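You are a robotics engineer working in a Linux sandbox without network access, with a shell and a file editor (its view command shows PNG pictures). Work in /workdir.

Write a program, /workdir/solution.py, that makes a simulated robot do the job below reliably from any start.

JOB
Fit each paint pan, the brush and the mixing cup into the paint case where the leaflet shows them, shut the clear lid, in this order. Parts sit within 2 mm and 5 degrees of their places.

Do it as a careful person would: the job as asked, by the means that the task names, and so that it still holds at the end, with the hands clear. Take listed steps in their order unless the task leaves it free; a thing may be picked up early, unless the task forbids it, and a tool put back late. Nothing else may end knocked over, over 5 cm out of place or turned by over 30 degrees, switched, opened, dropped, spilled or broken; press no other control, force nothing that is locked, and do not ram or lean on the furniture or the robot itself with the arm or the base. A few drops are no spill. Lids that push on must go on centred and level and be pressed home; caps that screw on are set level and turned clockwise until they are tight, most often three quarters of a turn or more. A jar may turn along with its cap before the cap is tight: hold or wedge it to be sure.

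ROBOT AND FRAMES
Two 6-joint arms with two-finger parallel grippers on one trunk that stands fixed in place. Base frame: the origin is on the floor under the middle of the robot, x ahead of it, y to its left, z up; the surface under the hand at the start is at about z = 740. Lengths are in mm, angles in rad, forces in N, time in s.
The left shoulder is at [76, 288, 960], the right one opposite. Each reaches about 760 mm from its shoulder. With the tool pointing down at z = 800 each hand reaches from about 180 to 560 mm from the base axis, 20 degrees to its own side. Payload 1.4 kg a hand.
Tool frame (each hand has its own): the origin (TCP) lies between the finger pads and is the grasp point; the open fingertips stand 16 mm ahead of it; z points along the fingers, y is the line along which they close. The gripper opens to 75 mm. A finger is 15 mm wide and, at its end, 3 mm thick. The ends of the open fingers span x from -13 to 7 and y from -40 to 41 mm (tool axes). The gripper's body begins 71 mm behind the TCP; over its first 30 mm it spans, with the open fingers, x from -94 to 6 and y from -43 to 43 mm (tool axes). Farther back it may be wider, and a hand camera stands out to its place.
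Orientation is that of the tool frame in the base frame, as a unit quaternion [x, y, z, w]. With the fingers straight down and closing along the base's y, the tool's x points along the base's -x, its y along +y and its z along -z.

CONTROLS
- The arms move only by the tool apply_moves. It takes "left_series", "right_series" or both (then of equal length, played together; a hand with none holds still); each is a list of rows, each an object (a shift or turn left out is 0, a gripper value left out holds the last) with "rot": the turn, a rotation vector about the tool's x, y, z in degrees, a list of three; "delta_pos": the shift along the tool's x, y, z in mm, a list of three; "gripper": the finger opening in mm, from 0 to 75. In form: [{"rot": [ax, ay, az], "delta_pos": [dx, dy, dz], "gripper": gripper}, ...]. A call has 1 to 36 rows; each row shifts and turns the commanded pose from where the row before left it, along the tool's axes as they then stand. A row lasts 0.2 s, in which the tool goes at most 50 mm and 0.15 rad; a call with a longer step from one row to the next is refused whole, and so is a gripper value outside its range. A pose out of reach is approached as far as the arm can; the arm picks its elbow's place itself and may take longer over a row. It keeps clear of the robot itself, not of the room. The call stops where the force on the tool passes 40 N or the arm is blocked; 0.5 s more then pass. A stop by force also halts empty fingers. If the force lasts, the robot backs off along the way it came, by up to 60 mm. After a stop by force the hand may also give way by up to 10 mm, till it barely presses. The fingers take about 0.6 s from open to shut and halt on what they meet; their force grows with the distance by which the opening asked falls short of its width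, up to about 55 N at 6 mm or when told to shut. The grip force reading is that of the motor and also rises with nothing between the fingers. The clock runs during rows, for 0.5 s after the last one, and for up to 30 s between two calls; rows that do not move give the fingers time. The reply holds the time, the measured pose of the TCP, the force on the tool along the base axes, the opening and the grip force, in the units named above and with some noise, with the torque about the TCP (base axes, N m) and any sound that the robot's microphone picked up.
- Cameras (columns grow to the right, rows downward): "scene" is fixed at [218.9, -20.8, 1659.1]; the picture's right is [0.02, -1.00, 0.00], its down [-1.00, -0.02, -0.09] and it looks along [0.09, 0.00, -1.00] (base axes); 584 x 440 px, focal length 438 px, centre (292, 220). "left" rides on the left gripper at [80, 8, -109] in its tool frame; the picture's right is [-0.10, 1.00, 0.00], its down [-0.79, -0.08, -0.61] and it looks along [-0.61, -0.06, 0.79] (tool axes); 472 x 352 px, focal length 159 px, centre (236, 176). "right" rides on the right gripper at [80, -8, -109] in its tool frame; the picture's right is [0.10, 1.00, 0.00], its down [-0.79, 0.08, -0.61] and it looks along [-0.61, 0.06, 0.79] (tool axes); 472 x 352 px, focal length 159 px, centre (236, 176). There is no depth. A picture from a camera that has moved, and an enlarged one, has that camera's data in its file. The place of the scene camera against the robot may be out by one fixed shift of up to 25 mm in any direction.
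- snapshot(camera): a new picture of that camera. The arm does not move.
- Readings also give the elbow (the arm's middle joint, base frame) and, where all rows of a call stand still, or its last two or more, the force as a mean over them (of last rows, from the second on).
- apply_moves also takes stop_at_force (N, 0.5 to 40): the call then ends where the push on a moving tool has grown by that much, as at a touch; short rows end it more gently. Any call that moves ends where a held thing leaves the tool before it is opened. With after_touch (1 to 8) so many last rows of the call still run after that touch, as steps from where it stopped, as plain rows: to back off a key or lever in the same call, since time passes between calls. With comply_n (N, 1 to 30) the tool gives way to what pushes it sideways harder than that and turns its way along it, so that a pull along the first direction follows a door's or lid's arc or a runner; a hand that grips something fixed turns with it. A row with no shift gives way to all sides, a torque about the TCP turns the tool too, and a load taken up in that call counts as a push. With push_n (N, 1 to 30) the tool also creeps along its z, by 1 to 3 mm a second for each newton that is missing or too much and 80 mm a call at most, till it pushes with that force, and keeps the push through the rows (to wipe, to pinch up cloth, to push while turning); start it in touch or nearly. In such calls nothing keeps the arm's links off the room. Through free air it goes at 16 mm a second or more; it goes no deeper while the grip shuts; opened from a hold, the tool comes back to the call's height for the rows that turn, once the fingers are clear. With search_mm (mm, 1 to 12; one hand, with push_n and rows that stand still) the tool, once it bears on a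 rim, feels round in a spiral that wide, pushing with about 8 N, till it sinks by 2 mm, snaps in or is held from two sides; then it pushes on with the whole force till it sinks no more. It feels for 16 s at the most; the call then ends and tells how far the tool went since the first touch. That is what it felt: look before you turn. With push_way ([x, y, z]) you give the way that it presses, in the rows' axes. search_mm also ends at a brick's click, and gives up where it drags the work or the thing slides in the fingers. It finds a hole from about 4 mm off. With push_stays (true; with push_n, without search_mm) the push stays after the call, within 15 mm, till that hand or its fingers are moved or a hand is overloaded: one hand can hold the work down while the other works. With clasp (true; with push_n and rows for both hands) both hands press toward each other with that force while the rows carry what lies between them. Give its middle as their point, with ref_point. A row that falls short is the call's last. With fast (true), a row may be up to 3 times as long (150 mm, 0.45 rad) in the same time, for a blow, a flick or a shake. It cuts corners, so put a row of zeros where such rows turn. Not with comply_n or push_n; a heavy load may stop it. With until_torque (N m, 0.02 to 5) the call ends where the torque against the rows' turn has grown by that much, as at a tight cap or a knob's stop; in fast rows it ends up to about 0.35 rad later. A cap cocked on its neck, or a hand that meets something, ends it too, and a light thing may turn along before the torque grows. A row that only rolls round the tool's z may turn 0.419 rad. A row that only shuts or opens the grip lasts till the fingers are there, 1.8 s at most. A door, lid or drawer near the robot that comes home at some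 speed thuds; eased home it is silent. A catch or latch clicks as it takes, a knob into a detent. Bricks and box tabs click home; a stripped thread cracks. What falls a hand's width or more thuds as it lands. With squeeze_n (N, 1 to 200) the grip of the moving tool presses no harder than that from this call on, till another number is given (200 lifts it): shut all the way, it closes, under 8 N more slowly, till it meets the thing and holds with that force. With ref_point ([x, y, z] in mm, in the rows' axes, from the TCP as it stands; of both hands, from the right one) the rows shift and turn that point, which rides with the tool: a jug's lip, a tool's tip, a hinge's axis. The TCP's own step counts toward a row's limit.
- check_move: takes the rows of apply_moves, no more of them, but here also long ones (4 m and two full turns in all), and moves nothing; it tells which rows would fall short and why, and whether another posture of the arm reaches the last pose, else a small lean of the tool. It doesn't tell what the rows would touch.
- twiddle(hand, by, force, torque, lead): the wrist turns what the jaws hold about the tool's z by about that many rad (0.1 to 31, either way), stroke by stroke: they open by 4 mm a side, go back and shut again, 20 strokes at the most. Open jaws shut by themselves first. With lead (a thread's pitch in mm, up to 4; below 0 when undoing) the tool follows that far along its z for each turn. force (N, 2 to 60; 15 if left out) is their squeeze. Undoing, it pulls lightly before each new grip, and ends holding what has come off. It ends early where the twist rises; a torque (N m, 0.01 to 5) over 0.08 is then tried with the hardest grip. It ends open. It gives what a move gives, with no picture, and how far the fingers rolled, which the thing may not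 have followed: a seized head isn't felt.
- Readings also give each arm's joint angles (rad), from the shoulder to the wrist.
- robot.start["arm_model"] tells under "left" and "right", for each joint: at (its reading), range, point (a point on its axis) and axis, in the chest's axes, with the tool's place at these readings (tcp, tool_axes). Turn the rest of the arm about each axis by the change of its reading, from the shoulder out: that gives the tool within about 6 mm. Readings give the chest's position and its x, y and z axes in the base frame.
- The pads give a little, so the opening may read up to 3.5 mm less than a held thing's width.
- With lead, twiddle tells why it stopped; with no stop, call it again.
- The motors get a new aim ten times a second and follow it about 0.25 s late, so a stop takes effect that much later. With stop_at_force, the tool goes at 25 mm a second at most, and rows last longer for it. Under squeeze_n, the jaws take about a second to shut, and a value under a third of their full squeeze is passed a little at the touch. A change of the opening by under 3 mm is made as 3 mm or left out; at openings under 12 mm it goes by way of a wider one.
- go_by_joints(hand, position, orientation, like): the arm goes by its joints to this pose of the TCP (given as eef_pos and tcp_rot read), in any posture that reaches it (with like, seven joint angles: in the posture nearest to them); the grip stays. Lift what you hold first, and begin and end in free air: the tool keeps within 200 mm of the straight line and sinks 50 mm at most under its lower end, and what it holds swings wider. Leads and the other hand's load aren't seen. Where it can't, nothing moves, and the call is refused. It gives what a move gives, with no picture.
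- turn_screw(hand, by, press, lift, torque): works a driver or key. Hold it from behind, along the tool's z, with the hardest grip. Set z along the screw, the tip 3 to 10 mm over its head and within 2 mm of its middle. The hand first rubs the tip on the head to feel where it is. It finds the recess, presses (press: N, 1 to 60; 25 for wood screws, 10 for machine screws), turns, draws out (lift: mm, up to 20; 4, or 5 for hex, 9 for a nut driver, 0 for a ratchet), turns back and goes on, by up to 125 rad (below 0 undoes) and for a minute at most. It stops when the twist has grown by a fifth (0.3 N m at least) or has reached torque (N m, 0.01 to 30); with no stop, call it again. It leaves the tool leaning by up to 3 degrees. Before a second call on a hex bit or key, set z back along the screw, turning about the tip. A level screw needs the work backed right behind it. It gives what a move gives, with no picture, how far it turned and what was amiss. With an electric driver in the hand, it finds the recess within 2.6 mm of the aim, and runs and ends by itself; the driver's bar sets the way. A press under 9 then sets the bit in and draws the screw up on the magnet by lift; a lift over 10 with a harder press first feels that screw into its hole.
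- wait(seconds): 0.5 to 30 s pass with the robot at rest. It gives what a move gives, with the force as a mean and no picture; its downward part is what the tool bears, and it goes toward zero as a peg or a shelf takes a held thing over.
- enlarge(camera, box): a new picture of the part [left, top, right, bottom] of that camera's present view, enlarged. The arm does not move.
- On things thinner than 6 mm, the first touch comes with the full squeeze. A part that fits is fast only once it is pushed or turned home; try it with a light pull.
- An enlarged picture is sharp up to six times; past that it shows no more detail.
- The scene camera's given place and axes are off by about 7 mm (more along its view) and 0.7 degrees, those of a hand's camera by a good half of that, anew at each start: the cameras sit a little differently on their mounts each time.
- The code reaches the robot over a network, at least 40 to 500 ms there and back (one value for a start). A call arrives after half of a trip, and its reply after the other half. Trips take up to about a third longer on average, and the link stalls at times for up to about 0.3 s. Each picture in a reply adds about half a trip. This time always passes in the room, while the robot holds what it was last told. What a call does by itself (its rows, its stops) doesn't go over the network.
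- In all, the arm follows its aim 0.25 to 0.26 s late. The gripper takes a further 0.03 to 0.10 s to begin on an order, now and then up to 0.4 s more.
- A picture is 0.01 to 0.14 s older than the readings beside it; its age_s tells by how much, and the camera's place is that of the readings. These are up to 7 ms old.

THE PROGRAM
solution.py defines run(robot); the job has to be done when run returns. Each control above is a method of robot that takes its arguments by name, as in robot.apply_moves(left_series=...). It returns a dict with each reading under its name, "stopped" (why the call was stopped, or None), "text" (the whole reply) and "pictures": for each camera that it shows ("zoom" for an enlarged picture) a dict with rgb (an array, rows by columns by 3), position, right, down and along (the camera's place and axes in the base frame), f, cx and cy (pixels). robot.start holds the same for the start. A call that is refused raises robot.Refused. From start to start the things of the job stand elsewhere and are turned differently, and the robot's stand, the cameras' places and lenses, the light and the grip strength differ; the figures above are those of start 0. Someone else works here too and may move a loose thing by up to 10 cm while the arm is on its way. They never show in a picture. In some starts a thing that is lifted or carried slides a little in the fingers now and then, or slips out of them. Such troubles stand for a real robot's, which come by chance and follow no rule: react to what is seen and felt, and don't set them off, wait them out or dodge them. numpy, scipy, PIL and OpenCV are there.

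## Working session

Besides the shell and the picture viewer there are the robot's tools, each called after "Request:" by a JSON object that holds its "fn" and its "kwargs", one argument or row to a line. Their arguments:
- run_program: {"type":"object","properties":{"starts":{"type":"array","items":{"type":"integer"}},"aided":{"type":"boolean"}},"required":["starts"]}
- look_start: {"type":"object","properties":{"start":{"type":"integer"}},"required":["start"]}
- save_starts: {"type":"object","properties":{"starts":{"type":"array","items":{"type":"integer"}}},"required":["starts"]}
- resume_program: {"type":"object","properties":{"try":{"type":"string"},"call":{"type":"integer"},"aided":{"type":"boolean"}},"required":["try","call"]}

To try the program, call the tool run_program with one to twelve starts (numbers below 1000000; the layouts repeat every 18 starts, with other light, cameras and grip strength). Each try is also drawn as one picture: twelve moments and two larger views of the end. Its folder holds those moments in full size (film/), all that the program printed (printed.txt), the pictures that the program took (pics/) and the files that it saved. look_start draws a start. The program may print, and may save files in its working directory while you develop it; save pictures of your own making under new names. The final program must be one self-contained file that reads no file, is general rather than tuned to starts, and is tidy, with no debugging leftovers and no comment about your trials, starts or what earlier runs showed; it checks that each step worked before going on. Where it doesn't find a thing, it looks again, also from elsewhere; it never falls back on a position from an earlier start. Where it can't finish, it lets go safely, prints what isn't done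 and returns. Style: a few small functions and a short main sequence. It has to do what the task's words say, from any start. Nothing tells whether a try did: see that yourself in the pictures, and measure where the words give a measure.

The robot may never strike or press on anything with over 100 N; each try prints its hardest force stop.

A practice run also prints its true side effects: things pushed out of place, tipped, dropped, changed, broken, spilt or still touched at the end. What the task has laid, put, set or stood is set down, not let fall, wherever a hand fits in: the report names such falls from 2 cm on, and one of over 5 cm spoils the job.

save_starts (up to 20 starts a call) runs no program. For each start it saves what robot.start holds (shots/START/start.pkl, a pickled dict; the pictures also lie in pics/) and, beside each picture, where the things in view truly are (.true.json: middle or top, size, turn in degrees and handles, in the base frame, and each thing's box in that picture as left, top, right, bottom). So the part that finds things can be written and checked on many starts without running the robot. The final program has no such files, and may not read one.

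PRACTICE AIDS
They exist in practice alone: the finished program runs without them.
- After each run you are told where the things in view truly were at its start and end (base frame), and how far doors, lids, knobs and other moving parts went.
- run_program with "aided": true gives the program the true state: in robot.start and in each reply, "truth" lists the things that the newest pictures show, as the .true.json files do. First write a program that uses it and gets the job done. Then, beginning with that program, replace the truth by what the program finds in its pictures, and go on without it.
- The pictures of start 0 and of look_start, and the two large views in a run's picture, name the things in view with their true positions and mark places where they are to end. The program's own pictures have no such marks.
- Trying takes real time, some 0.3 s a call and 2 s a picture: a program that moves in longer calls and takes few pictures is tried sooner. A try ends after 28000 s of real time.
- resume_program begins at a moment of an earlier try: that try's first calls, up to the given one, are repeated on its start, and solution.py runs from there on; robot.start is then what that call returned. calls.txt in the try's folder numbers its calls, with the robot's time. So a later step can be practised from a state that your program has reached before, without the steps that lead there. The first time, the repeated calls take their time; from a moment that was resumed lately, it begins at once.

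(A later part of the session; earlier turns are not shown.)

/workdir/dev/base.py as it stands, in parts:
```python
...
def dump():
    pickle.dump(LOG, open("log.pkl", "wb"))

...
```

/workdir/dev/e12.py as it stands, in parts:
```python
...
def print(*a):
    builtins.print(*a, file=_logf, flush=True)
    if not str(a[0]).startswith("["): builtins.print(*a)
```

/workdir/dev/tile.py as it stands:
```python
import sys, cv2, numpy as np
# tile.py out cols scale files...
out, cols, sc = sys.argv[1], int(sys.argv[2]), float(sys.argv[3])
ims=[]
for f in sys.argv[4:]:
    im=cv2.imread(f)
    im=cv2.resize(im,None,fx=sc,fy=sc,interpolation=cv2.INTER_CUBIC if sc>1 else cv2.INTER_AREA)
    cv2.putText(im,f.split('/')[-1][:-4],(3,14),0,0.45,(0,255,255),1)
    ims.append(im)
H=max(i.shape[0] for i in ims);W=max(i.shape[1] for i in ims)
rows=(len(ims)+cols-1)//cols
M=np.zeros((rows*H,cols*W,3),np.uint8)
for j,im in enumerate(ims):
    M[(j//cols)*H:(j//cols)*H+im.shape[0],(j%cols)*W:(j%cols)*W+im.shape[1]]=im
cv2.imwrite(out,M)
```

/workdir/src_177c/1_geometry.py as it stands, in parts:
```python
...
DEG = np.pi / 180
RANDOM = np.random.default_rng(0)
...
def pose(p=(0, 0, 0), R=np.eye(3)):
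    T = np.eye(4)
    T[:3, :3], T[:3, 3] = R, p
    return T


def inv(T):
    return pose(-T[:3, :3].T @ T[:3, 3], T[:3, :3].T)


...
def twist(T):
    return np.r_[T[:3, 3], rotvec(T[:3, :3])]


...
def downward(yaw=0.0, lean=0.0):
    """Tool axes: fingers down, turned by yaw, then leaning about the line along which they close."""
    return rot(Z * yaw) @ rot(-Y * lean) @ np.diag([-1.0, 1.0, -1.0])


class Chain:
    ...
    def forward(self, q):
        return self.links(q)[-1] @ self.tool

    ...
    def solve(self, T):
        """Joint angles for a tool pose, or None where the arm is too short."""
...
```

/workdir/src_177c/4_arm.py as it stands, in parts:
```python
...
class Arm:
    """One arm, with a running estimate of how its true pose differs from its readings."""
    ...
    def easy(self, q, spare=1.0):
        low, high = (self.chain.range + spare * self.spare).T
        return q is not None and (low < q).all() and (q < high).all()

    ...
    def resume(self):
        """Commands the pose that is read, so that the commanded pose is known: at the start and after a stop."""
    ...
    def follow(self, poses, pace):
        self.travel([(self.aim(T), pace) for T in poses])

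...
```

Request:
{"fn": "run_program", "kwargs": {
  "starts": [126,127,128,129,130,131,132,133,143]
}}

```text
start 126: the program ran to its end; ended at 1210 s after 456 calls; force stops 0; side effects: none; picture: runs/042_start126/film.png
truly, at the start (base frame, mm): red paint pan middle [510.0, -63.0, 747.0], turned -46.0 degrees; orange paint pan middle [537.0, 52.0, 747.0], turned -134.0 degrees; yellow paint pan middle [312.0, -233.0, 747.0], turned 64.0 degrees; green paint pan middle [301.0, 242.0, 747.0], turned 61.0 degrees; blue paint pan middle [512.0, 174.0, 747.0], turned -106.0 degrees; purple paint pan middle [322.0, -61.0, 747.0], turned 155.0 degrees; brown paint pan middle [231.0, -43.0, 747.0], turned 94.0 degrees; black paint pan middle [260.0, 80.0, 747.0], turned 101.0 degrees; paint brush middle [274.0, -171.0, 746.0], turned 177.0 degrees; mixing cup middle [522.0, -199.0, 748.0], turned 110.0 degrees; clear lid middle [501.0, 0.0, 787.0], turned to 130.0 degrees (shut 0.0, open 130.0); paint case middle [415.0, 0.0, 749.0], turned -90.0 degrees; leaflet middle [684.0, 0.0, 873.0], turned -90.0 degrees
truly, at the end (base frame, mm): red paint pan middle [435.0, 98.0, 756.0], turned -90.0 degrees; orange paint pan middle [435.0, 70.0, 756.0], turned 90.0 degrees; yellow paint pan middle [435.0, 42.0, 756.0], turned 90.0 degrees; green paint pan middle [435.0, 14.0, 756.0], turned -90.0 degrees; blue paint pan middle [434.0, -15.0, 756.0], turned 90.0 degrees; purple paint pan middle [434.0, -42.0, 756.0], turned -90.0 degrees; brown paint pan middle [434.0, -70.0, 756.0], turned 90.0 degrees; black paint pan middle [434.0, -98.0, 756.0], turned 90.0 degrees; paint brush middle [392.0, 29.0, 758.0], turned -90.0 degrees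; mixing cup middle [391.0, -86.0, 757.0], turned -179.0 degrees; clear lid middle [414.0, 0.0, 765.0], turned to -0.0 degrees (shut 0.0, open 130.0)
truly, parts that move: clear lid turns from 0 (shut) to 130 (open) degrees: 130 at the start, -0 to 130 on the way, -0 at the end
Done: all parts are in their places and the lid is shut.

start 127: the program ran to its end; ended at 496 s after 192 calls; force stops 0; side effects: none; picture: runs/042_start127/film.png
truly, at the start (base frame, mm): red paint pan middle [436.0, -264.0, 747.0], turned 178.0 degrees; orange paint pan middle [519.0, 155.0, 747.0], turned -94.0 degrees; yellow paint pan middle [213.0, -135.0, 747.0], turned 44.0 degrees; green paint pan middle [531.0, 86.0, 747.0], turned -81.0 degrees; blue paint pan middle [329.0, 19.0, 747.0], turned -52.0 degrees; purple paint pan middle [309.0, -270.0, 747.0], turned -70.0 degrees; brown paint pan middle [418.0, 214.0, 747.0], turned -103.0 degrees; black paint pan middle [254.0, 18.0, 747.0], turned 4.0 degrees; paint brush middle [430.0, -372.0, 746.0], turned 175.0 degrees; mixing cup middle [300.0, -165.0, 748.0], turned -140.0 degrees; clear lid middle [501.0, -50.0, 787.0], turned to 130.0 degrees (shut 0.0, open 130.0); paint case middle [415.0, -50.0, 749.0], turned -90.0 degrees; leaflet middle [680.0, 42.0, 873.0], turned -91.0 degrees
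truly, at the end (base frame, mm): red paint pan middle [435.0, 49.0, 756.0], turned 90.0 degrees; orange paint pan middle [434.0, 21.0, 756.0], turned -90.0 degrees; yellow paint pan middle [233.0, -201.0, 747.0], turned 44.0 degrees; green paint pan middle [531.0, 86.0, 747.0], turned -81.0 degrees; blue paint pan middle [329.0, 19.0, 747.0], turned -52.0 degrees; purple paint pan middle [309.0, -270.0, 747.0], turned -70.0 degrees; brown paint pan middle [418.0, 214.0, 747.0], turned -103.0 degrees; black paint pan middle [254.0, 18.0, 747.0], turned 4.0 degrees; paint brush middle [430.0, -372.0, 746.0], turned 175.0 degrees; mixing cup middle [300.0, -165.0, 748.0], turned -140.0 degrees; clear lid middle [500.0, -49.0, 787.0], turned to 130.0 degrees (shut 0.0, open 130.0); paint case middle [414.0, -49.0, 749.0], turned -90.0 degrees
truly, parts that move: clear lid turns from 0 (shut) to 130 (open) degrees: 130 at the start, 130 to 130 on the way, 130 at the end
Trying again: the grip missed the yellow part.
Trying again: the arm did not arrive.
Trying again: the grip missed the yellow part.
Trying again: the grip missed the yellow part.
Trying again: the grip missed the yellow part.
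Trying again: the arm did not arrive.
Gave up: the yellow part is not in its place. Not done: yellow, green, blue, purple, brown, black, brush, cup, lid.

start 128: the program ran to its end; ended at 1032 s after 448 calls; force stops 0; side effects: none; picture: runs/042_start128/film.png
truly, at the start (base frame, mm): red paint pan middle [228.0, 178.0, 747.0], turned 28.0 degrees; orange paint pan middle [367.0, 303.0, 747.0], turned 79.0 degrees; yellow paint pan middle [508.0, -58.0, 747.0], turned -94.0 degrees; green paint pan middle [283.0, 266.0, 747.0], turned 55.0 degrees; blue paint pan middle [488.0, 371.0, 747.0], turned -43.0 degrees; purple paint pan middle [379.0, -191.0, 747.0], turned 147.0 degrees; brown paint pan middle [213.0, 8.0, 747.0], turned 60.0 degrees; black paint pan middle [354.0, 450.0, 747.0], turned -80.0 degrees; paint brush middle [231.0, 427.0, 746.0], turned 112.0 degrees; mixing cup middle [318.0, -161.0, 748.0], turned 64.0 degrees; clear lid middle [501.0, 100.0, 787.0], turned to 130.0 degrees (shut 0.0, open 130.0); paint case middle [415.0, 100.0, 749.0], turned -90.0 degrees
truly, at the end (base frame, mm): red paint pan middle [435.0, 199.0, 756.0], turned 90.0 degrees; orange paint pan middle [435.0, 171.0, 756.0], turned -90.0 degrees; yellow paint pan middle [435.0, 143.0, 756.0], turned -90.0 degrees; green paint pan middle [434.0, 115.0, 756.0], turned -90.0 degrees; blue paint pan middle [434.0, 87.0, 756.0], turned -90.0 degrees; purple paint pan middle [435.0, 59.0, 756.0], turned 90.0 degrees; brown paint pan middle [434.0, 31.0, 756.0], turned 90.0 degrees; black paint pan middle [434.0, 3.0, 756.0], turned 90.0 degrees; paint brush middle [391.0, 130.0, 758.0], turned -90.0 degrees; mixing cup middle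 [391.0, 14.0, 757.0], turned 12.0 degrees; clear lid middle [414.0, 101.0, 765.0], turned to -0.0 degrees (shut 0.0, open 130.0); paint case middle [414.0, 101.0, 749.0], turned -90.0 degrees
truly, parts that move: clear lid turns from 0 (shut) to 130 (open) degrees: 130 at the start, -0 to 130 on the way, -0 at the end
Done: all parts are in their places and the lid is shut.

start 129: the program ran to its end; ended at 1244 s after 466 calls; force stops 0; side effects: none; picture: runs/042_start129/film.png
truly, at the start (base frame, mm): red paint pan middle [676.0, -118.0, 747.0], turned -171.0 degrees; orange paint pan middle [560.0, 370.0, 747.0], turned -172.0 degrees; yellow paint pan middle [338.0, -68.0, 747.0], turned 4.0 degrees; green paint pan middle [498.0, 310.0, 747.0], turned 92.0 degrees; blue paint pan middle [348.0, 272.0, 747.0], turned 53.0 degrees; purple paint pan middle [400.0, -109.0, 747.0], turned 35.0 degrees; brown paint pan middle [314.0, 164.0, 747.0], turned -82.0 degrees; black paint pan middle [390.0, 354.0, 747.0], turned -149.0 degrees; paint brush middle [461.0, -179.0, 746.0], turned 80.0 degrees; mixing cup middle [308.0, -222.0, 748.0], turned -74.0 degrees; clear lid middle [551.0, 100.0, 787.0], turned to 130.0 degrees (shut 0.0, open 130.0); paint case middle [465.0, 100.0, 749.0], turned -90.0 degrees; leaflet middle [708.0, 190.0, 873.0], turned -88.0 degrees
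truly, at the end (base frame, mm): red paint pan middle [485.0, 199.0, 756.0], turned -90.0 degrees; orange paint pan middle [485.0, 171.0, 756.0], turned 90.0 degrees; yellow paint pan middle [485.0, 143.0, 756.0], turned -90.0 degrees; green paint pan middle [485.0, 115.0, 756.0], turned -90.0 degrees; blue paint pan middle [485.0, 87.0, 756.0], turned -90.0 degrees; purple paint pan middle [485.0, 59.0, 756.0], turned -90.0 degrees; brown paint pan middle [484.0, 31.0, 756.0], turned -90.0 degrees; black paint pan middle [484.0, 3.0, 756.0], turned 90.0 degrees; paint brush middle [442.0, 129.0, 758.0], turned -90.0 degrees; mixing cup middle [442.0, 15.0, 757.0], turned -130.0 degrees; clear lid middle [464.0, 101.0, 765.0], turned to -0.0 degrees (shut 0.0, open 130.0); paint case middle [465.0, 101.0, 749.0], turned -90.0 degrees
truly, parts that move: clear lid turns from 0 (shut) to 130 (open) degrees: 130 at the start, -0 to 130 on the way, -0 at the end
Done: all parts are in their places and the lid is shut.

start 130: the program ran to its end; ended at 781 s after 351 calls; force stops 0; side effects: none; picture: runs/042_start130/film.png
truly, at the start (base frame, mm): red paint pan middle [415.0, -240.0, 747.0], turned -28.0 degrees; orange paint pan middle [346.0, 118.0, 747.0], turned -9.0 degrees; yellow paint pan middle [402.0, -176.0, 747.0], turned -44.0 degrees; green paint pan middle [382.0, 26.0, 747.0], turned 139.0 degrees; blue paint pan middle [309.0, 211.0, 747.0], turned 37.0 degrees; purple paint pan middle [477.0, -303.0, 747.0], turned 7.0 degrees; brown paint pan middle [465.0, 193.0, 747.0], turned 41.0 degrees; black paint pan middle [397.0, 361.0, 747.0], turned -126.0 degrees; paint brush middle [572.0, -205.0, 746.0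], turned 84.0 degrees; mixing cup middle [272.0, -121.0, 748.0], turned 94.0 degrees; clear lid middle [551.0, 0.0, 787.0], turned to 130.0 degrees (shut 0.0, open 130.0); paint case middle [465.0, 0.0, 749.0], turned -90.0 degrees
truly, at the end (base frame, mm): red paint pan middle [485.0, 98.0, 756.0], turned 90.0 degrees; orange paint pan middle [485.0, 70.0, 756.0], turned -90.0 degrees; yellow paint pan middle [485.0, 42.0, 756.0], turned -90.0 degrees; green paint pan middle [485.0, 15.0, 756.0], turned 90.0 degrees; blue paint pan middle [485.0, -14.0, 756.0], turned -90.0 degrees; purple paint pan middle [484.0, -41.0, 756.0], turned 90.0 degrees; brown paint pan middle [485.0, -70.0, 756.0], turned -90.0 degrees; black paint pan middle [485.0, -98.0, 756.0], turned 90.0 degrees; paint brush middle [442.0, 29.0, 758.0], turned -90.0 degrees; mixing cup middle [441.0, -85.0, 757.0], turned -2.0 degrees; clear lid middle [464.0, 0.0, 765.0], turned to -0.0 degrees (shut 0.0, open 130.0)
truly, parts that move: clear lid turns from 0 (shut) to 130 (open) degrees: 130 at the start, -0 to 130 on the way, -0 at the end
Done: all parts are in their places and the lid is shut.

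start 131: the program ran to its end; ended at 1126 s after 504 calls; force stops 0; side effects: none; picture: runs/042_start131/film.png
truly, at the start (base frame, mm): red paint pan middle [338.0, -190.0, 747.0], turned -169.0 degrees; orange paint pan middle [285.0, 299.0, 747.0], turned 119.0 degrees; yellow paint pan middle [461.0, -303.0, 747.0], turned 62.0 degrees; green paint pan middle [566.0, 20.0, 747.0], turned 171.0 degrees; blue paint pan middle [536.0, 287.0, 747.0], turned -50.0 degrees; purple paint pan middle [594.0, -80.0, 747.0], turned -57.0 degrees; brown paint pan middle [343.0, 97.0, 747.0], turned 169.0 degrees; black paint pan middle [379.0, 173.0, 747.0], turned 90.0 degrees; paint brush middle [504.0, 199.0, 746.0], turned 176.0 degrees; mixing cup middle [450.0, -216.0, 748.0], turned 144.0 degrees; clear lid middle [551.0, 0.0, 787.0], turned to 130.0 degrees (shut 0.0, open 130.0); paint case middle [465.0, 0.0, 749.0], turned -90.0 degrees; leaflet middle [734.0, 0.0, 873.0], turned -90.0 degrees
truly, at the end (base frame, mm): red paint pan middle [484.0, 98.0, 756.0], turned -90.0 degrees; orange paint pan middle [484.0, 70.0, 756.0], turned 90.0 degrees; yellow paint pan middle [484.0, 42.0, 756.0], turned -90.0 degrees; green paint pan middle [485.0, 14.0, 756.0], turned 90.0 degrees; blue paint pan middle [484.0, -14.0, 756.0], turned -90.0 degrees; purple paint pan middle [484.0, -42.0, 756.0], turned 90.0 degrees; brown paint pan middle [484.0, -70.0, 756.0], turned -90.0 degrees; black paint pan middle [484.0, -98.0, 756.0], turned 90.0 degrees; paint brush middle [442.0, 29.0, 758.0], turned -90.0 degrees; mixing cup middle [441.0, -86.0, 757.0], turned 162.0 degrees; clear lid middle [464.0, 0.0, 765.0], turned to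 -0.0 degrees (shut 0.0, open 130.0)
truly, parts that move: clear lid turns from 0 (shut) to 130 (open) degrees: 130 at the start, -0 to 130 on the way, -0 at the end
Done: all parts are in their places and the lid is shut.

start 132: the program ran to its end; ended at 1068 s after 458 calls; force stops 0; side effects: none; picture: runs/042_start132/film.png
truly, at the start (base frame, mm): red paint pan middle [336.0, -126.0, 747.0], turned 61.0 degrees; orange paint pan middle [371.0, 318.0, 747.0], turned -157.0 degrees; yellow paint pan middle [579.0, -67.0, 747.0], turned 177.0 degrees; green paint pan middle [478.0, 382.0, 747.0], turned -74.0 degrees; blue paint pan middle [490.0, 312.0, 747.0], turned 42.0 degrees; purple paint pan middle [418.0, -235.0, 747.0], turned -34.0 degrees; brown paint pan middle [346.0, 208.0, 747.0], turned -119.0 degrees; black paint pan middle [548.0, 334.0, 747.0], turned 51.0 degrees; paint brush middle [406.0, -92.0, 746.0], turned -86.0 degrees; mixing cup middle [472.0, -154.0, 748.0], turned 121.0 degrees; clear lid middle [601.0, 100.0, 787.0], turned to 130.0 degrees (shut 0.0, open 130.0)
truly, at the end (base frame, mm): red paint pan middle [535.0, 198.0, 756.0], turned 90.0 degrees; orange paint pan middle [535.0, 170.0, 756.0], turned 90.0 degrees; yellow paint pan middle [535.0, 142.0, 756.0], turned -90.0 degrees; green paint pan middle [535.0, 114.0, 756.0], turned -90.0 degrees; blue paint pan middle [535.0, 86.0, 756.0], turned -90.0 degrees; purple paint pan middle [535.0, 58.0, 756.0], turned -90.0 degrees; brown paint pan middle [535.0, 30.0, 756.0], turned 90.0 degrees; black paint pan middle [535.0, 3.0, 756.0], turned -90.0 degrees; paint brush middle [492.0, 129.0, 758.0], turned -90.0 degrees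; mixing cup middle [492.0, 14.0, 757.0], turned 143.0 degrees; clear lid middle [514.0, 100.0, 765.0], turned to -0.0 degrees (shut 0.0, open 130.0); paint case middle [515.0, 100.0, 749.0], turned -90.0 degrees
truly, parts that move: clear lid turns from 0 (shut) to 130 (open) degrees: 130 at the start, -0 to 130 on the way, -0 at the end
Done: all parts are in their places and the lid is shut.

start 133: the program ran to its end; ended at 914 s after 406 calls; force stops 0; side effects: none; picture: runs/042_start133/film.png
truly, at the start (base frame, mm): red paint pan middle [260.0, 117.0, 747.0], turned -9.0 degrees; orange paint pan middle [360.0, 260.0, 747.0], turned -128.0 degrees; yellow paint pan middle [367.0, -9.0, 747.0], turned 75.0 degrees; green paint pan middle [513.0, 416.0, 747.0], turned -36.0 degrees; blue paint pan middle [570.0, 381.0, 747.0], turned 8.0 degrees; purple paint pan middle [458.0, -143.0, 747.0], turned 122.0 degrees; brown paint pan middle [371.0, 436.0, 747.0], turned -169.0 degrees; black paint pan middle [436.0, 299.0, 747.0], turned 25.0 degrees; paint brush middle [347.0, 375.0, 746.0], turned -166.0 degrees; mixing cup middle [672.0, -130.0, 748.0], turned -179.0 degrees; clear lid middle [551.0, 100.0, 787.0], turned to 130.0 degrees (shut 0.0, open 130.0); paint case middle [465.0, 100.0, 749.0], turned -90.0 degrees
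truly, at the end (base frame, mm): red paint pan middle [485.0, 197.0, 756.0], turned 89.0 degrees; orange paint pan middle [485.0, 169.0, 756.0], turned 90.0 degrees; yellow paint pan middle [485.0, 141.0, 756.0], turned 90.0 degrees; green paint pan middle [485.0, 113.0, 756.0], turned -90.0 degrees; blue paint pan middle [485.0, 85.0, 756.0], turned -90.0 degrees; purple paint pan middle [485.0, 57.0, 756.0], turned 90.0 degrees; brown paint pan middle [484.0, 30.0, 756.0], turned 90.0 degrees; black paint pan middle [484.0, 1.0, 756.0], turned -90.0 degrees; paint brush middle [441.0, 127.0, 758.0], turned -90.0 degrees; mixing cup middle [441.0, 13.0, 757.0], turned -176.0 degrees; clear lid middle [464.0, 99.0, 765.0], turned to -0.0 degrees (shut 0.0, open 130.0); paint case middle [465.0, 99.0, 749.0], turned -90.0 degrees
truly, parts that move: clear lid turns from 0 (shut) to 130 (open) degrees: 130 at the start, -0 to 130 on the way, -0 at the end
Done: all parts are in their places and the lid is shut.

start 143: the program ran to its end; ended at 3002 s after 1133 calls; force stops 0; side effects: none; picture: runs/042_start143/film.png
truly, at the start (base frame, mm): red paint pan middle [633.0, -203.0, 747.0], turned 163.0 degrees; orange paint pan middle [415.0, 197.0, 747.0], turned -80.0 degrees; yellow paint pan middle [486.0, -123.0, 747.0], turned 175.0 degrees; green paint pan middle [602.0, 303.0, 747.0], turned 25.0 degrees; blue paint pan middle [429.0, 371.0, 747.0], turned 100.0 degrees; purple paint pan middle [389.0, 3.0, 747.0], turned -86.0 degrees; brown paint pan middle [518.0, 291.0, 747.0], turned 49.0 degrees; black paint pan middle [481.0, 165.0, 747.0], turned 45.0 degrees; paint brush middle [428.0, 283.0, 746.0], turned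 -35.0 degrees; mixing cup middle [718.0, -247.0, 748.0], turned 65.0 degrees; clear lid middle [651.0, 100.0, 787.0], turned to 130.0 degrees (shut 0.0, open 130.0); paint case middle [565.0, 100.0, 749.0], turned -90.0 degrees; leaflet middle [774.0, 185.0, 873.0], turned -94.0 degrees
truly, at the end (base frame, mm): red paint pan middle [584.0, 199.0, 756.0], turned -90.0 degrees; orange paint pan middle [585.0, 171.0, 756.0], turned 90.0 degrees; yellow paint pan middle [584.0, 143.0, 756.0], turned 90.0 degrees; green paint pan middle [584.0, 114.0, 756.0], turned -90.0 degrees; blue paint pan middle [586.0, 90.0, 764.0], turned 3.0 degrees; purple paint pan middle [585.0, 58.0, 756.0], turned 90.0 degrees; brown paint pan middle [584.0, 31.0, 756.0], turned 90.0 degrees; black paint pan middle [585.0, 2.0, 756.0], turned 90.0 degrees; paint brush middle [541.0, 129.0, 758.0], turned -90.0 degrees; mixing cup middle [541.0, 14.0, 757.0], turned 97.0 degrees; clear lid middle [650.0, 100.0, 787.0], turned to 130.0 degrees (shut 0.0, open 130.0)
truly, parts that move: clear lid turns from 0 (shut) to 130 (open) degrees: 130 at the start, 130 to 130 on the way, 130 at the end
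Trying again: the purple part can't be gripped where it lies.
Trying again: the purple part can't be gripped where it lies.
Trying again: the grip missed the purple part.
Trying again: the purple part can't be gripped where it lies.
Trying again: the purple part can't be gripped where it lies.
Trying again: the blue part is not in sight.
Trying again: the blue part is not in sight.
Trying again: the blue part is not in sight.
Trying again: the blue part is not in sight.
Trying again: the blue part is not in sight.
Trying again: the blue part is not in sight.
Gave up: the blue part is not in its place. Not done: blue, lid.
```

```bash
cd /workdir && cp -r src src_177c; for s in 127 143; do echo == $s; grep "go_by_joints\|wait" runs/042_start$s/calls.txt | tr '\n' ';'; echo; ls runs/042_start$s/pics | grep png | sed 's/.png//;s/_zoom/z/;s/_left/L/;s/_right/R/' | sort -n | head -210 | tr '\n' ' '; echo; done
```

```text
== 127
1 1.8 s wait;2 3.1 s wait;3 4.2 s go_by_joints;18 52.6 s go_by_joints;112 302.1 s wait;118 326.2 s go_by_joints;119 328.1 s wait;152 414.9 s wait;168 443.8 s wait;184 473.8 s wait;188 480.3 s go_by_joints;189 482.1 s wait;
000L 000R 000_scene 004z 008L 009z 016L 017z 021L 024L 026z 033R 034z 037R 040R 044R 045z 048R 049z 052R 053z 056R 057z 062R 063z 067z 075R 076z 083z 088z 093L 094z 098z 101z 104z 111L 112z 119z 123z 127L 128z 131z 135z 138z 154R 155z 158z 163R 172L 173z 176z 179z 183z 189L 190z 194z 197z 200z 207L 208z 211z 214z 217z 
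== 143
1 1.7 s wait;2 2.9 s wait;3 3.8 s go_by_joints;15 40.1 s go_by_joints;521 1226.0 s wait;981 2523.8 s go_by_joints;
000L 000R 000_scene 004z 010L 011z 014L 019L 021z 027R 028z 034R 037R 041R 042z 047R 048z 052R 053z 059L 060z 064L 065z 068L 069z 071L 072z 075L 076z 082R 083z 088L 089z 096R 097z 100z 105R 115L 116z 119z 122z 127L 128z 135z 139z 144L 145z 148z 155L 156z 163z 167z 171L 172z 175z 178z 184L 185z 191z 196z 200L 201z 205z 209L 210z 213L 214z 218z 224L 225z 232z 236z 239L 240z 244z 250L 251z 258z 262z 268L 269z 272z 276L 277z 284z 287L 288z 294z 298z 302L 303z 306z 309z 312z 316L 317z 324z 327L 328z 334z 337L 338z 345z 349z 352L 353z 356z 359z 362z 368L 369z 375z 379z 382L 383z 387z 390z 393z 397L 398z 404z 408z 413R 414z 417z 420z 423R 424z 427z 431R 439R 440z 443z 446z 449z 453R 454z 461z 465z 468R 469z 470z 471z 472z 473z 474z 475z 476z 477z 478z 479z 483R 484z 486R 487z 488z 491R 492z 494R 495z 500L 501z 505L 506z 507z 509L 510z 512L 513z 517L 518z 521z 524z 527z 531L 532z 533z 535L 536z 538L 539z 542L 543z 548L 549z 550z 554L 555z 557L 558z 562L 563z 566z 570z 573z 578z 582L 583z 585L 586z 590L 591z 594z 598z 602L 603z 604z 606L 607z 609L 
```

View /workdir/runs/042_start127/film.png

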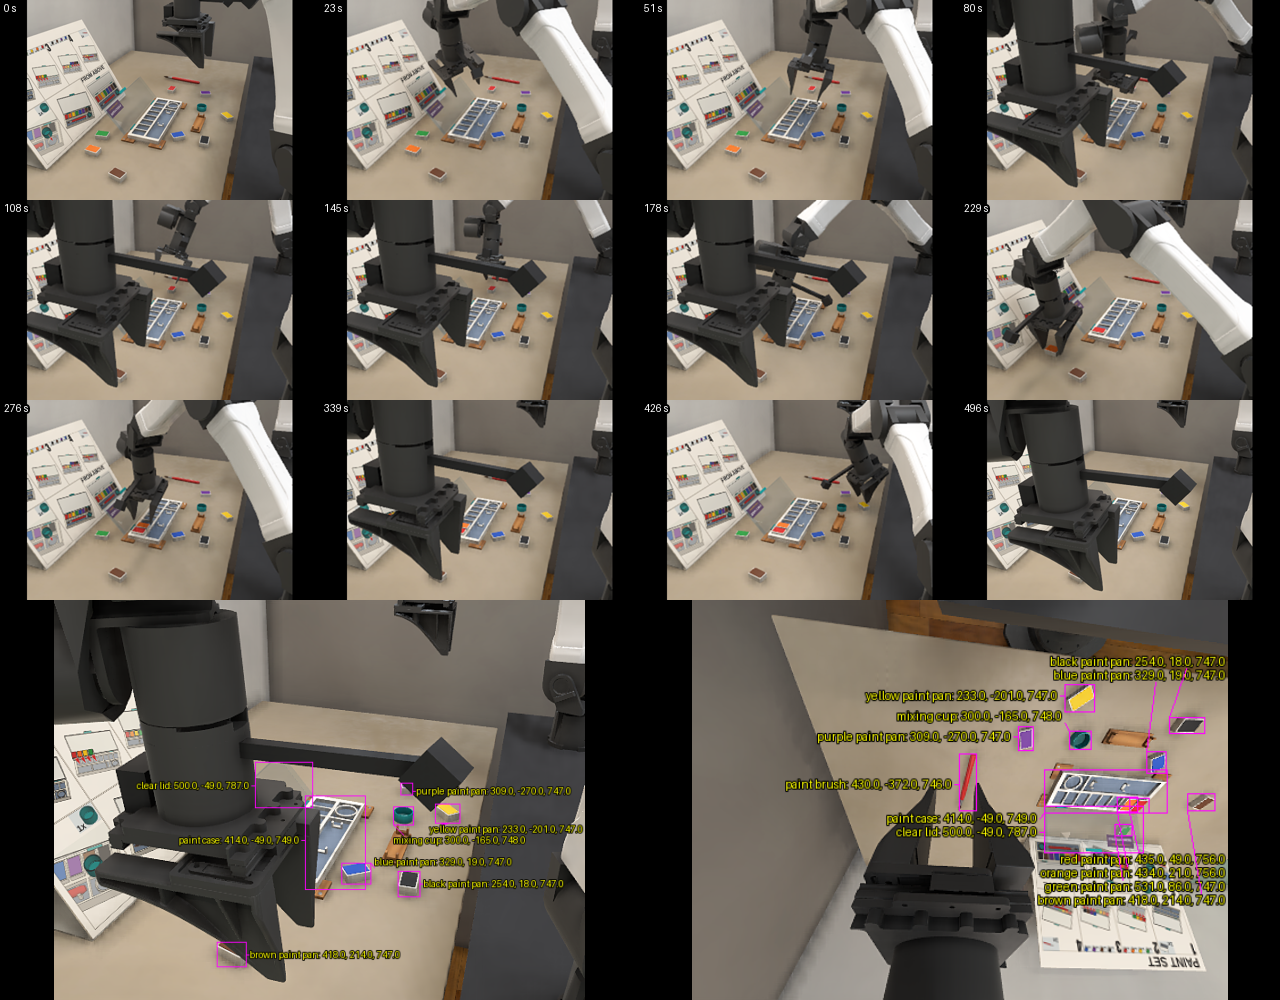

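```bash
cd /workdir && P=runs/042_start127/pics; python dev/tile.py view/a127.png 4 0.8 $(for n in 127_left 128_zoom 131_zoom 138_zoom 154_right 158_zoom 163_right 172_left 173_zoom 176_zoom 183_zoom 200_zoom; do echo $P/$n.png; done); P=runs/042_start143/pics; python dev/tile.py view/a143.png 4 0.8 $(for n in 262_zoom 277_zoom 284_zoom 294_zoom 298_zoom 317_zoom 324_zoom 328_zoom 334_zoom 338_zoom 345_zoom 349_zoom 369_zoom 379_zoom 408_zoom 474_zoom; do echo $P/$n.png; done); sed -n 96,140p runs/042_start127/calls.txt | tr '\n' ';'
```

```text
96 265.5 s apply_moves;97 265.9 s enlarge;98 275.9 s apply_moves;99 280.2 s apply_moves;100 280.5 s snapshot;101 281.1 s enlarge;102 284.8 s apply_moves;103 285.8 s apply_moves;104 286.2 s enlarge;105 289.9 s apply_moves;106 290.9 s apply_moves;107 291.3 s enlarge;108 294.8 s apply_moves;109 295.8 s apply_moves;110 296.2 s enlarge;111 300.3 s apply_moves;112 302.1 s wait;113 303.6 s apply_moves;114 305.6 s apply_moves;115 315.0 s apply_moves;116 323.1 s apply_moves;117 325.2 s apply_moves;118 326.2 s go_by_joints;119 328.1 s wait;120 329.3 s apply_moves;121 339.4 s apply_moves;122 347.5 s apply_moves;123 349.5 s apply_moves;124 349.9 s snapshot;125 350.5 s enlarge;126 354.6 s apply_moves;127 355.7 s apply_moves;128 356.0 s enlarge;129 358.7 s apply_moves;130 361.4 s apply_moves;131 364.2 s apply_moves;132 364.6 s snapshot;133 368.5 s apply_moves;134 370.6 s apply_moves;135 372.0 s apply_moves;136 374.9 s apply_moves;137 383.2 s apply_moves;138 391.3 s apply_moves;139 393.8 s apply_moves;140 394.1 s snapshot;
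```

View /workdir/view/a127.png

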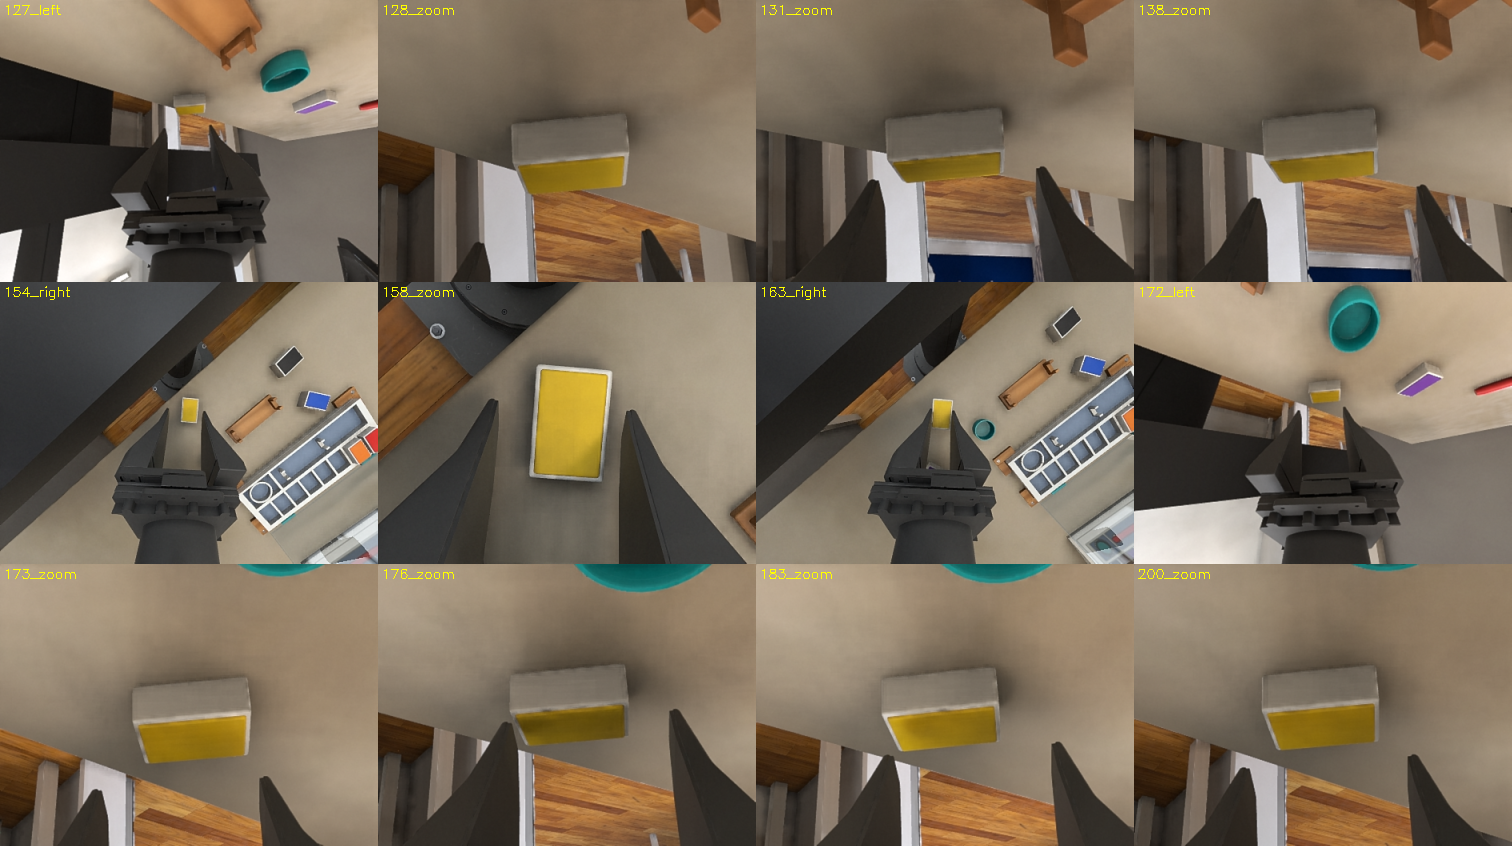

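View /workdir/view/a143.png

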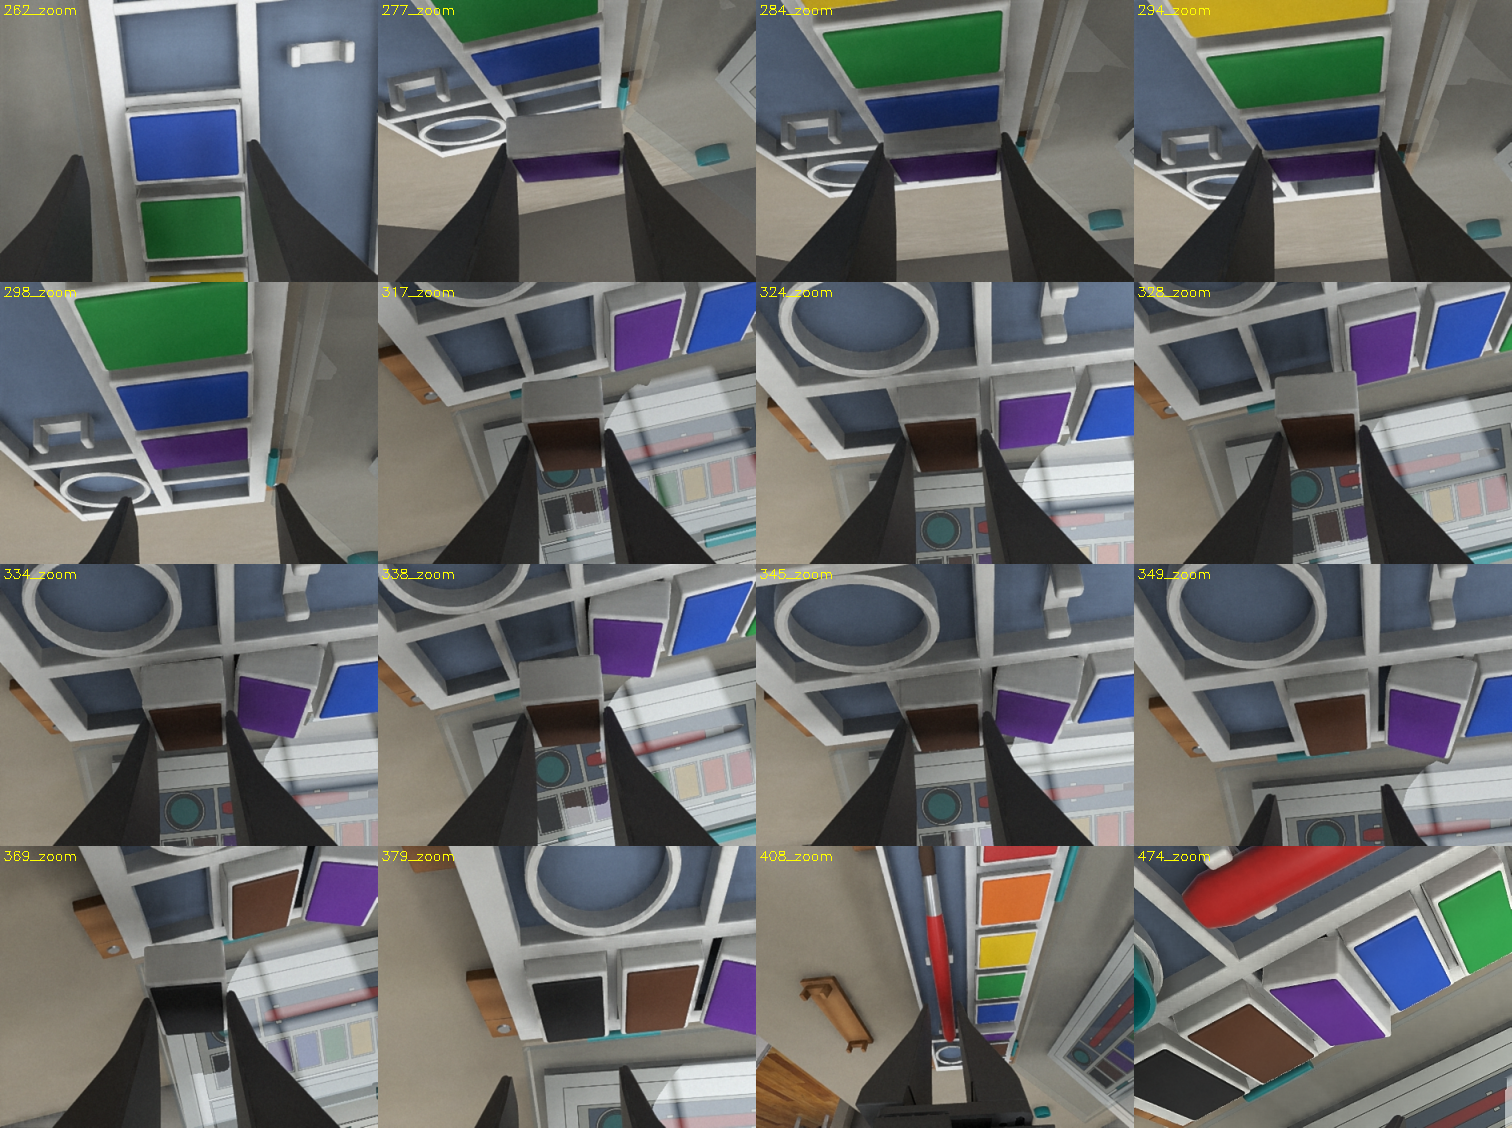

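Request:
{"fn": "save_starts", "kwargs": {
  "starts": [127,143]
}}

```text
shots/127: start.pkl, pics/000_scene.true.json, pics/000_right.true.json, pics/000_left.true.json
shots/143: start.pkl, pics/000_scene.true.json, pics/000_right.true.json, pics/000_left.true.json
```

```bash
cd /workdir && cp solution.py final_177c.py && cat > solution.py <<'EOF'
def run(robot):
    print(robot.start["text"])
    print({k: v for k, v in robot.start.items() if k not in ("text", "pictures", "arm_model") and not k.startswith(("left_", "right_", "chest"))})
    for rows in ([{}], [{"delta_pos": [0, 0, 5]}], [{"delta_pos": [0, 0, -40]}], [{"delta_pos": [60, 0, 0]}, {"delta_pos": [-60, 0, 0]}]):
        print("CHECK", rows, robot.check_move(left_series=rows))
EOF
```

```text
(no output)
```

Request:
{"fn": "resume_program", "kwargs": {
  "try": "042_start127",
  "call": 105
}}

```text
start 127: the program ran to its end; ended at 291 s after 4 calls; force stops 0; side effects: none; picture: runs/044_start127/film.png
truly, at the start (base frame, mm): red paint pan middle [436.0, -264.0, 747.0], turned 178.0 degrees; orange paint pan middle [519.0, 155.0, 747.0], turned -94.0 degrees; yellow paint pan middle [213.0, -135.0, 747.0], turned 44.0 degrees; green paint pan middle [531.0, 86.0, 747.0], turned -81.0 degrees; blue paint pan middle [329.0, 19.0, 747.0], turned -52.0 degrees; purple paint pan middle [309.0, -270.0, 747.0], turned -70.0 degrees; brown paint pan middle [418.0, 214.0, 747.0], turned -103.0 degrees; black paint pan middle [254.0, 18.0, 747.0], turned 4.0 degrees; paint brush middle [430.0, -372.0, 746.0], turned 175.0 degrees; mixing cup middle [300.0, -165.0, 748.0], turned -140.0 degrees; clear lid middle [501.0, -50.0, 787.0], turned to 130.0 degrees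 (shut 0.0, open 130.0); paint case middle [415.0, -50.0, 749.0], turned -90.0 degrees; leaflet middle [680.0, 42.0, 873.0], turned -91.0 degrees
truly, at the end (base frame, mm): red paint pan middle [435.0, 49.0, 756.0], turned 90.0 degrees; orange paint pan middle [434.0, 21.0, 756.0], turned -90.0 degrees; yellow paint pan middle [213.0, -135.0, 747.0], turned 44.0 degrees; green paint pan middle [531.0, 86.0, 747.0], turned -81.0 degrees; blue paint pan middle [329.0, 19.0, 747.0], turned -52.0 degrees; purple paint pan middle [309.0, -270.0, 747.0], turned -70.0 degrees; brown paint pan middle [418.0, 214.0, 747.0], turned -103.0 degrees; black paint pan middle [254.0, 18.0, 747.0], turned 4.0 degrees; paint brush middle [430.0, -372.0, 746.0], turned 175.0 degrees; mixing cup middle [300.0, -165.0, 748.0], turned -140.0 degrees; clear lid middle [500.0, -49.0, 787.0], turned to 130.0 degrees (shut 0.0, open 130.0); paint case middle [414.0, -49.0, 749.0], turned -90.0 degrees
truly, parts that move: clear lid turns from 0 (shut) to 130 (open) degrees: 130 at the start, 130 to 130 on the way, 130 at the end
t: 289.9
left_eef_pos: [223.5, -134.7, 779.1]
left_tcp_rot: [0.866, 0.353, -0.32, 0.148]
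left_wrist_force: [0.6, 0.4, 2.7]
left_torque: [0.06, 0.12, -0.07]
left_opening: 48.4
left_grip_force: 0.1
left_joint angles: [1.054, 0.785, 0.0, 1.625, 0.473, 0.888, -1.22]
left_elbow: [162.0, 119.9, 1147.0]
right_eef_pos: [292.1, -403.0, 981.2]
right_tcp_rot: [-0.017, 1.0, 0.013, 0.005]
right_wrist_force: [6.8, -1.3, 2.2]
right_torque: [-0.1, -0.05, -0.05]
right_opening: 32.3
right_grip_force: 0.0
right_joint angles: [-0.368, 0.082, 0.0, 1.735, 1.325, 1.543, -0.403]
right_elbow: [98.8, -315.1, 1222.9]
left joints allow a turn about the tool's z of: [0.0, -3.316]
chest position: [-0.1, 0.1, 960.0]
chest axes: [[1.0, 0.0, 0.0], [0.0, 1.0, 0.0], [0.0, 0.0, 1.0]]
{'stopped': None, 't': 289.9, "left joints allow a turn about the tool's z of": [0.0, -3.316]}
CHECK [{}] {'stopped': None, 'text': 'every row is in reach', 'every row is in reach': '', 'pictures': {}}
CHECK [{'delta_pos': [0, 0, 5]}] {'stopped': None, 'text': "left hand would fall short: row 1 (row 1: the arm would meet the robot's body; short by 5.0 mm and 0.0 rad; no clear posture reaches the last pose from here; it does with the tool turned by [0.14, 0.14, -0.175] rad about the base axes)", 'left hand would fall short': "row 1 (row 1: the arm would meet the robot's body; short by 5.0 mm and 0.0 rad; no clear posture reaches the last pose from here; it does with the tool turned by [0.14, 0.14, -0.175] rad about the base axes)", 'pictures': {}}
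CHECK [{'delta_pos': [0, 0, -40]}] {'stopped': None, 'text': 'every row is in reach', 'every row is in reach': '', 'pictures': {}}
CHECK [{'delta_pos': [60, 0, 0]}, {'delta_pos': [-60, 0, 0]}] {'stopped': None, 'text': 'every row is in reach', 'every row is in reach': '', 'pictures': {}}
```

```bash
cd /workdir && cat > dev/p_body.py <<'EOF'

import pickle, re
def run(robot):
    out = []
    for side in ("left", "right"):
        arm = Arm(robot, side, np.zeros(3)); arm.resume()
        arm.follow([pose([300, 400 * arm.sign, 980], downward())], 30)
    for side in ("left", "right"):
        arm = Arm(robot, side, np.zeros(3)); arm.resume(); n = 0
        while n < 220:
            y, z = RANDOM.uniform(-250, 400) * arm.sign, RANDOM.choice([762, 762, 790, 820, 880])
            R = downward(RANDOM.uniform(-np.pi, np.pi), RANDOM.uniform(-40, 45) * DEG)
            A, B = pose([400, y, z], R), pose([170, y, z], R)
            qs = [arm.chain.solve(pose([x, y, z], R)) for x in (400, 300, 200)]
            if not all(arm.easy(q) for q in qs): continue
            poses = [arm.chain.forward(arm.q + (qs[0] - arm.q) * s) for s in (.2, .4, .6, .8, 1)] + [B]
            rows, C = [], arm.command
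            for T in poses:
                s = twist(inv(C) @ T); C = T
                rows.append({"delta_pos": s[:3].tolist(), "rot": (s[3:] / DEG).tolist()})
            out.append((side, A, robot.check_move(**{side + "_series": rows})["text"])); n += 1
    pickle.dump(out, open("body.pkl", "wb"))
    for o in out[:6]: print(o[2][:300])
EOF
cat src/[0-9]_*.py dev/p_body.py > solution.py
```

```text
(no output)
```

Request:
{"fn": "run_program", "kwargs": {
  "starts": [127],
  "aided": true
}}

```text
start 127: the program ran to its end; ended at 167 s after 450 calls; force stops 0; side effects: none; picture: runs/045_start127/film.png
truly, at the start (base frame, mm): red paint pan middle [436.0, -264.0, 747.0], turned 178.0 degrees; orange paint pan middle [519.0, 155.0, 747.0], turned -94.0 degrees; yellow paint pan middle [213.0, -135.0, 747.0], turned 44.0 degrees; green paint pan middle [531.0, 86.0, 747.0], turned -81.0 degrees; blue paint pan middle [329.0, 19.0, 747.0], turned -52.0 degrees; purple paint pan middle [309.0, -270.0, 747.0], turned -70.0 degrees; brown paint pan middle [418.0, 214.0, 747.0], turned -103.0 degrees; black paint pan middle [254.0, 18.0, 747.0], turned 4.0 degrees; paint brush middle [430.0, -372.0, 746.0], turned 175.0 degrees; mixing cup middle [300.0, -165.0, 748.0], turned -140.0 degrees; clear lid middle [501.0, -50.0, 787.0], turned to 130.0 degrees (shut 0.0, open 130.0); paint case middle [415.0, -50.0, 749.0], turned -90.0 degrees; leaflet middle [680.0, 42.0, 873.0], turned -91.0 degrees
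truly, at the end (base frame, mm): red paint pan middle [436.0, -264.0, 747.0], turned 178.0 degrees; orange paint pan middle [519.0, 155.0, 747.0], turned -94.0 degrees; yellow paint pan middle [213.0, -135.0, 747.0], turned 44.0 degrees; green paint pan middle [531.0, 86.0, 747.0], turned -81.0 degrees; blue paint pan middle [329.0, 19.0, 747.0], turned -52.0 degrees; purple paint pan middle [309.0, -270.0, 747.0], turned -70.0 degrees; brown paint pan middle [418.0, 214.0, 747.0], turned -103.0 degrees; black paint pan middle [254.0, 18.0, 747.0], turned 4.0 degrees; paint brush middle [430.0, -372.0, 746.0], turned 175.0 degrees; mixing cup middle [300.0, -165.0, 748.0], turned -140.0 degrees; clear lid middle [501.0, -50.0, 787.0], turned to 130.0 degrees (shut 0.0, open 130.0); paint case middle [415.0, -50.0, 749.0], turned -90.0 degrees
truly, parts that move: clear lid turns from 0 (shut) to 130 (open) degrees: 130 at the start, 130 to 130 on the way, 130 at the end
every row is in reach
left hand would fall short: row 6 (row 6: the arm would meet the robot's body; short by 18.0 mm and 0.0 rad; no clear posture reaches the last pose from here)
every row is in reach
left hand would fall short: row 6 (row 6: the arm would meet the robot's body; short by 26.0 mm and 0.0 rad; no clear posture reaches the last pose from here)
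every row is in reach
left hand would fall short: row 6 (row 6: the arm would meet the robot's body; short by 32.0 mm and 0.0 rad; no clear posture reaches the last pose from here)
```

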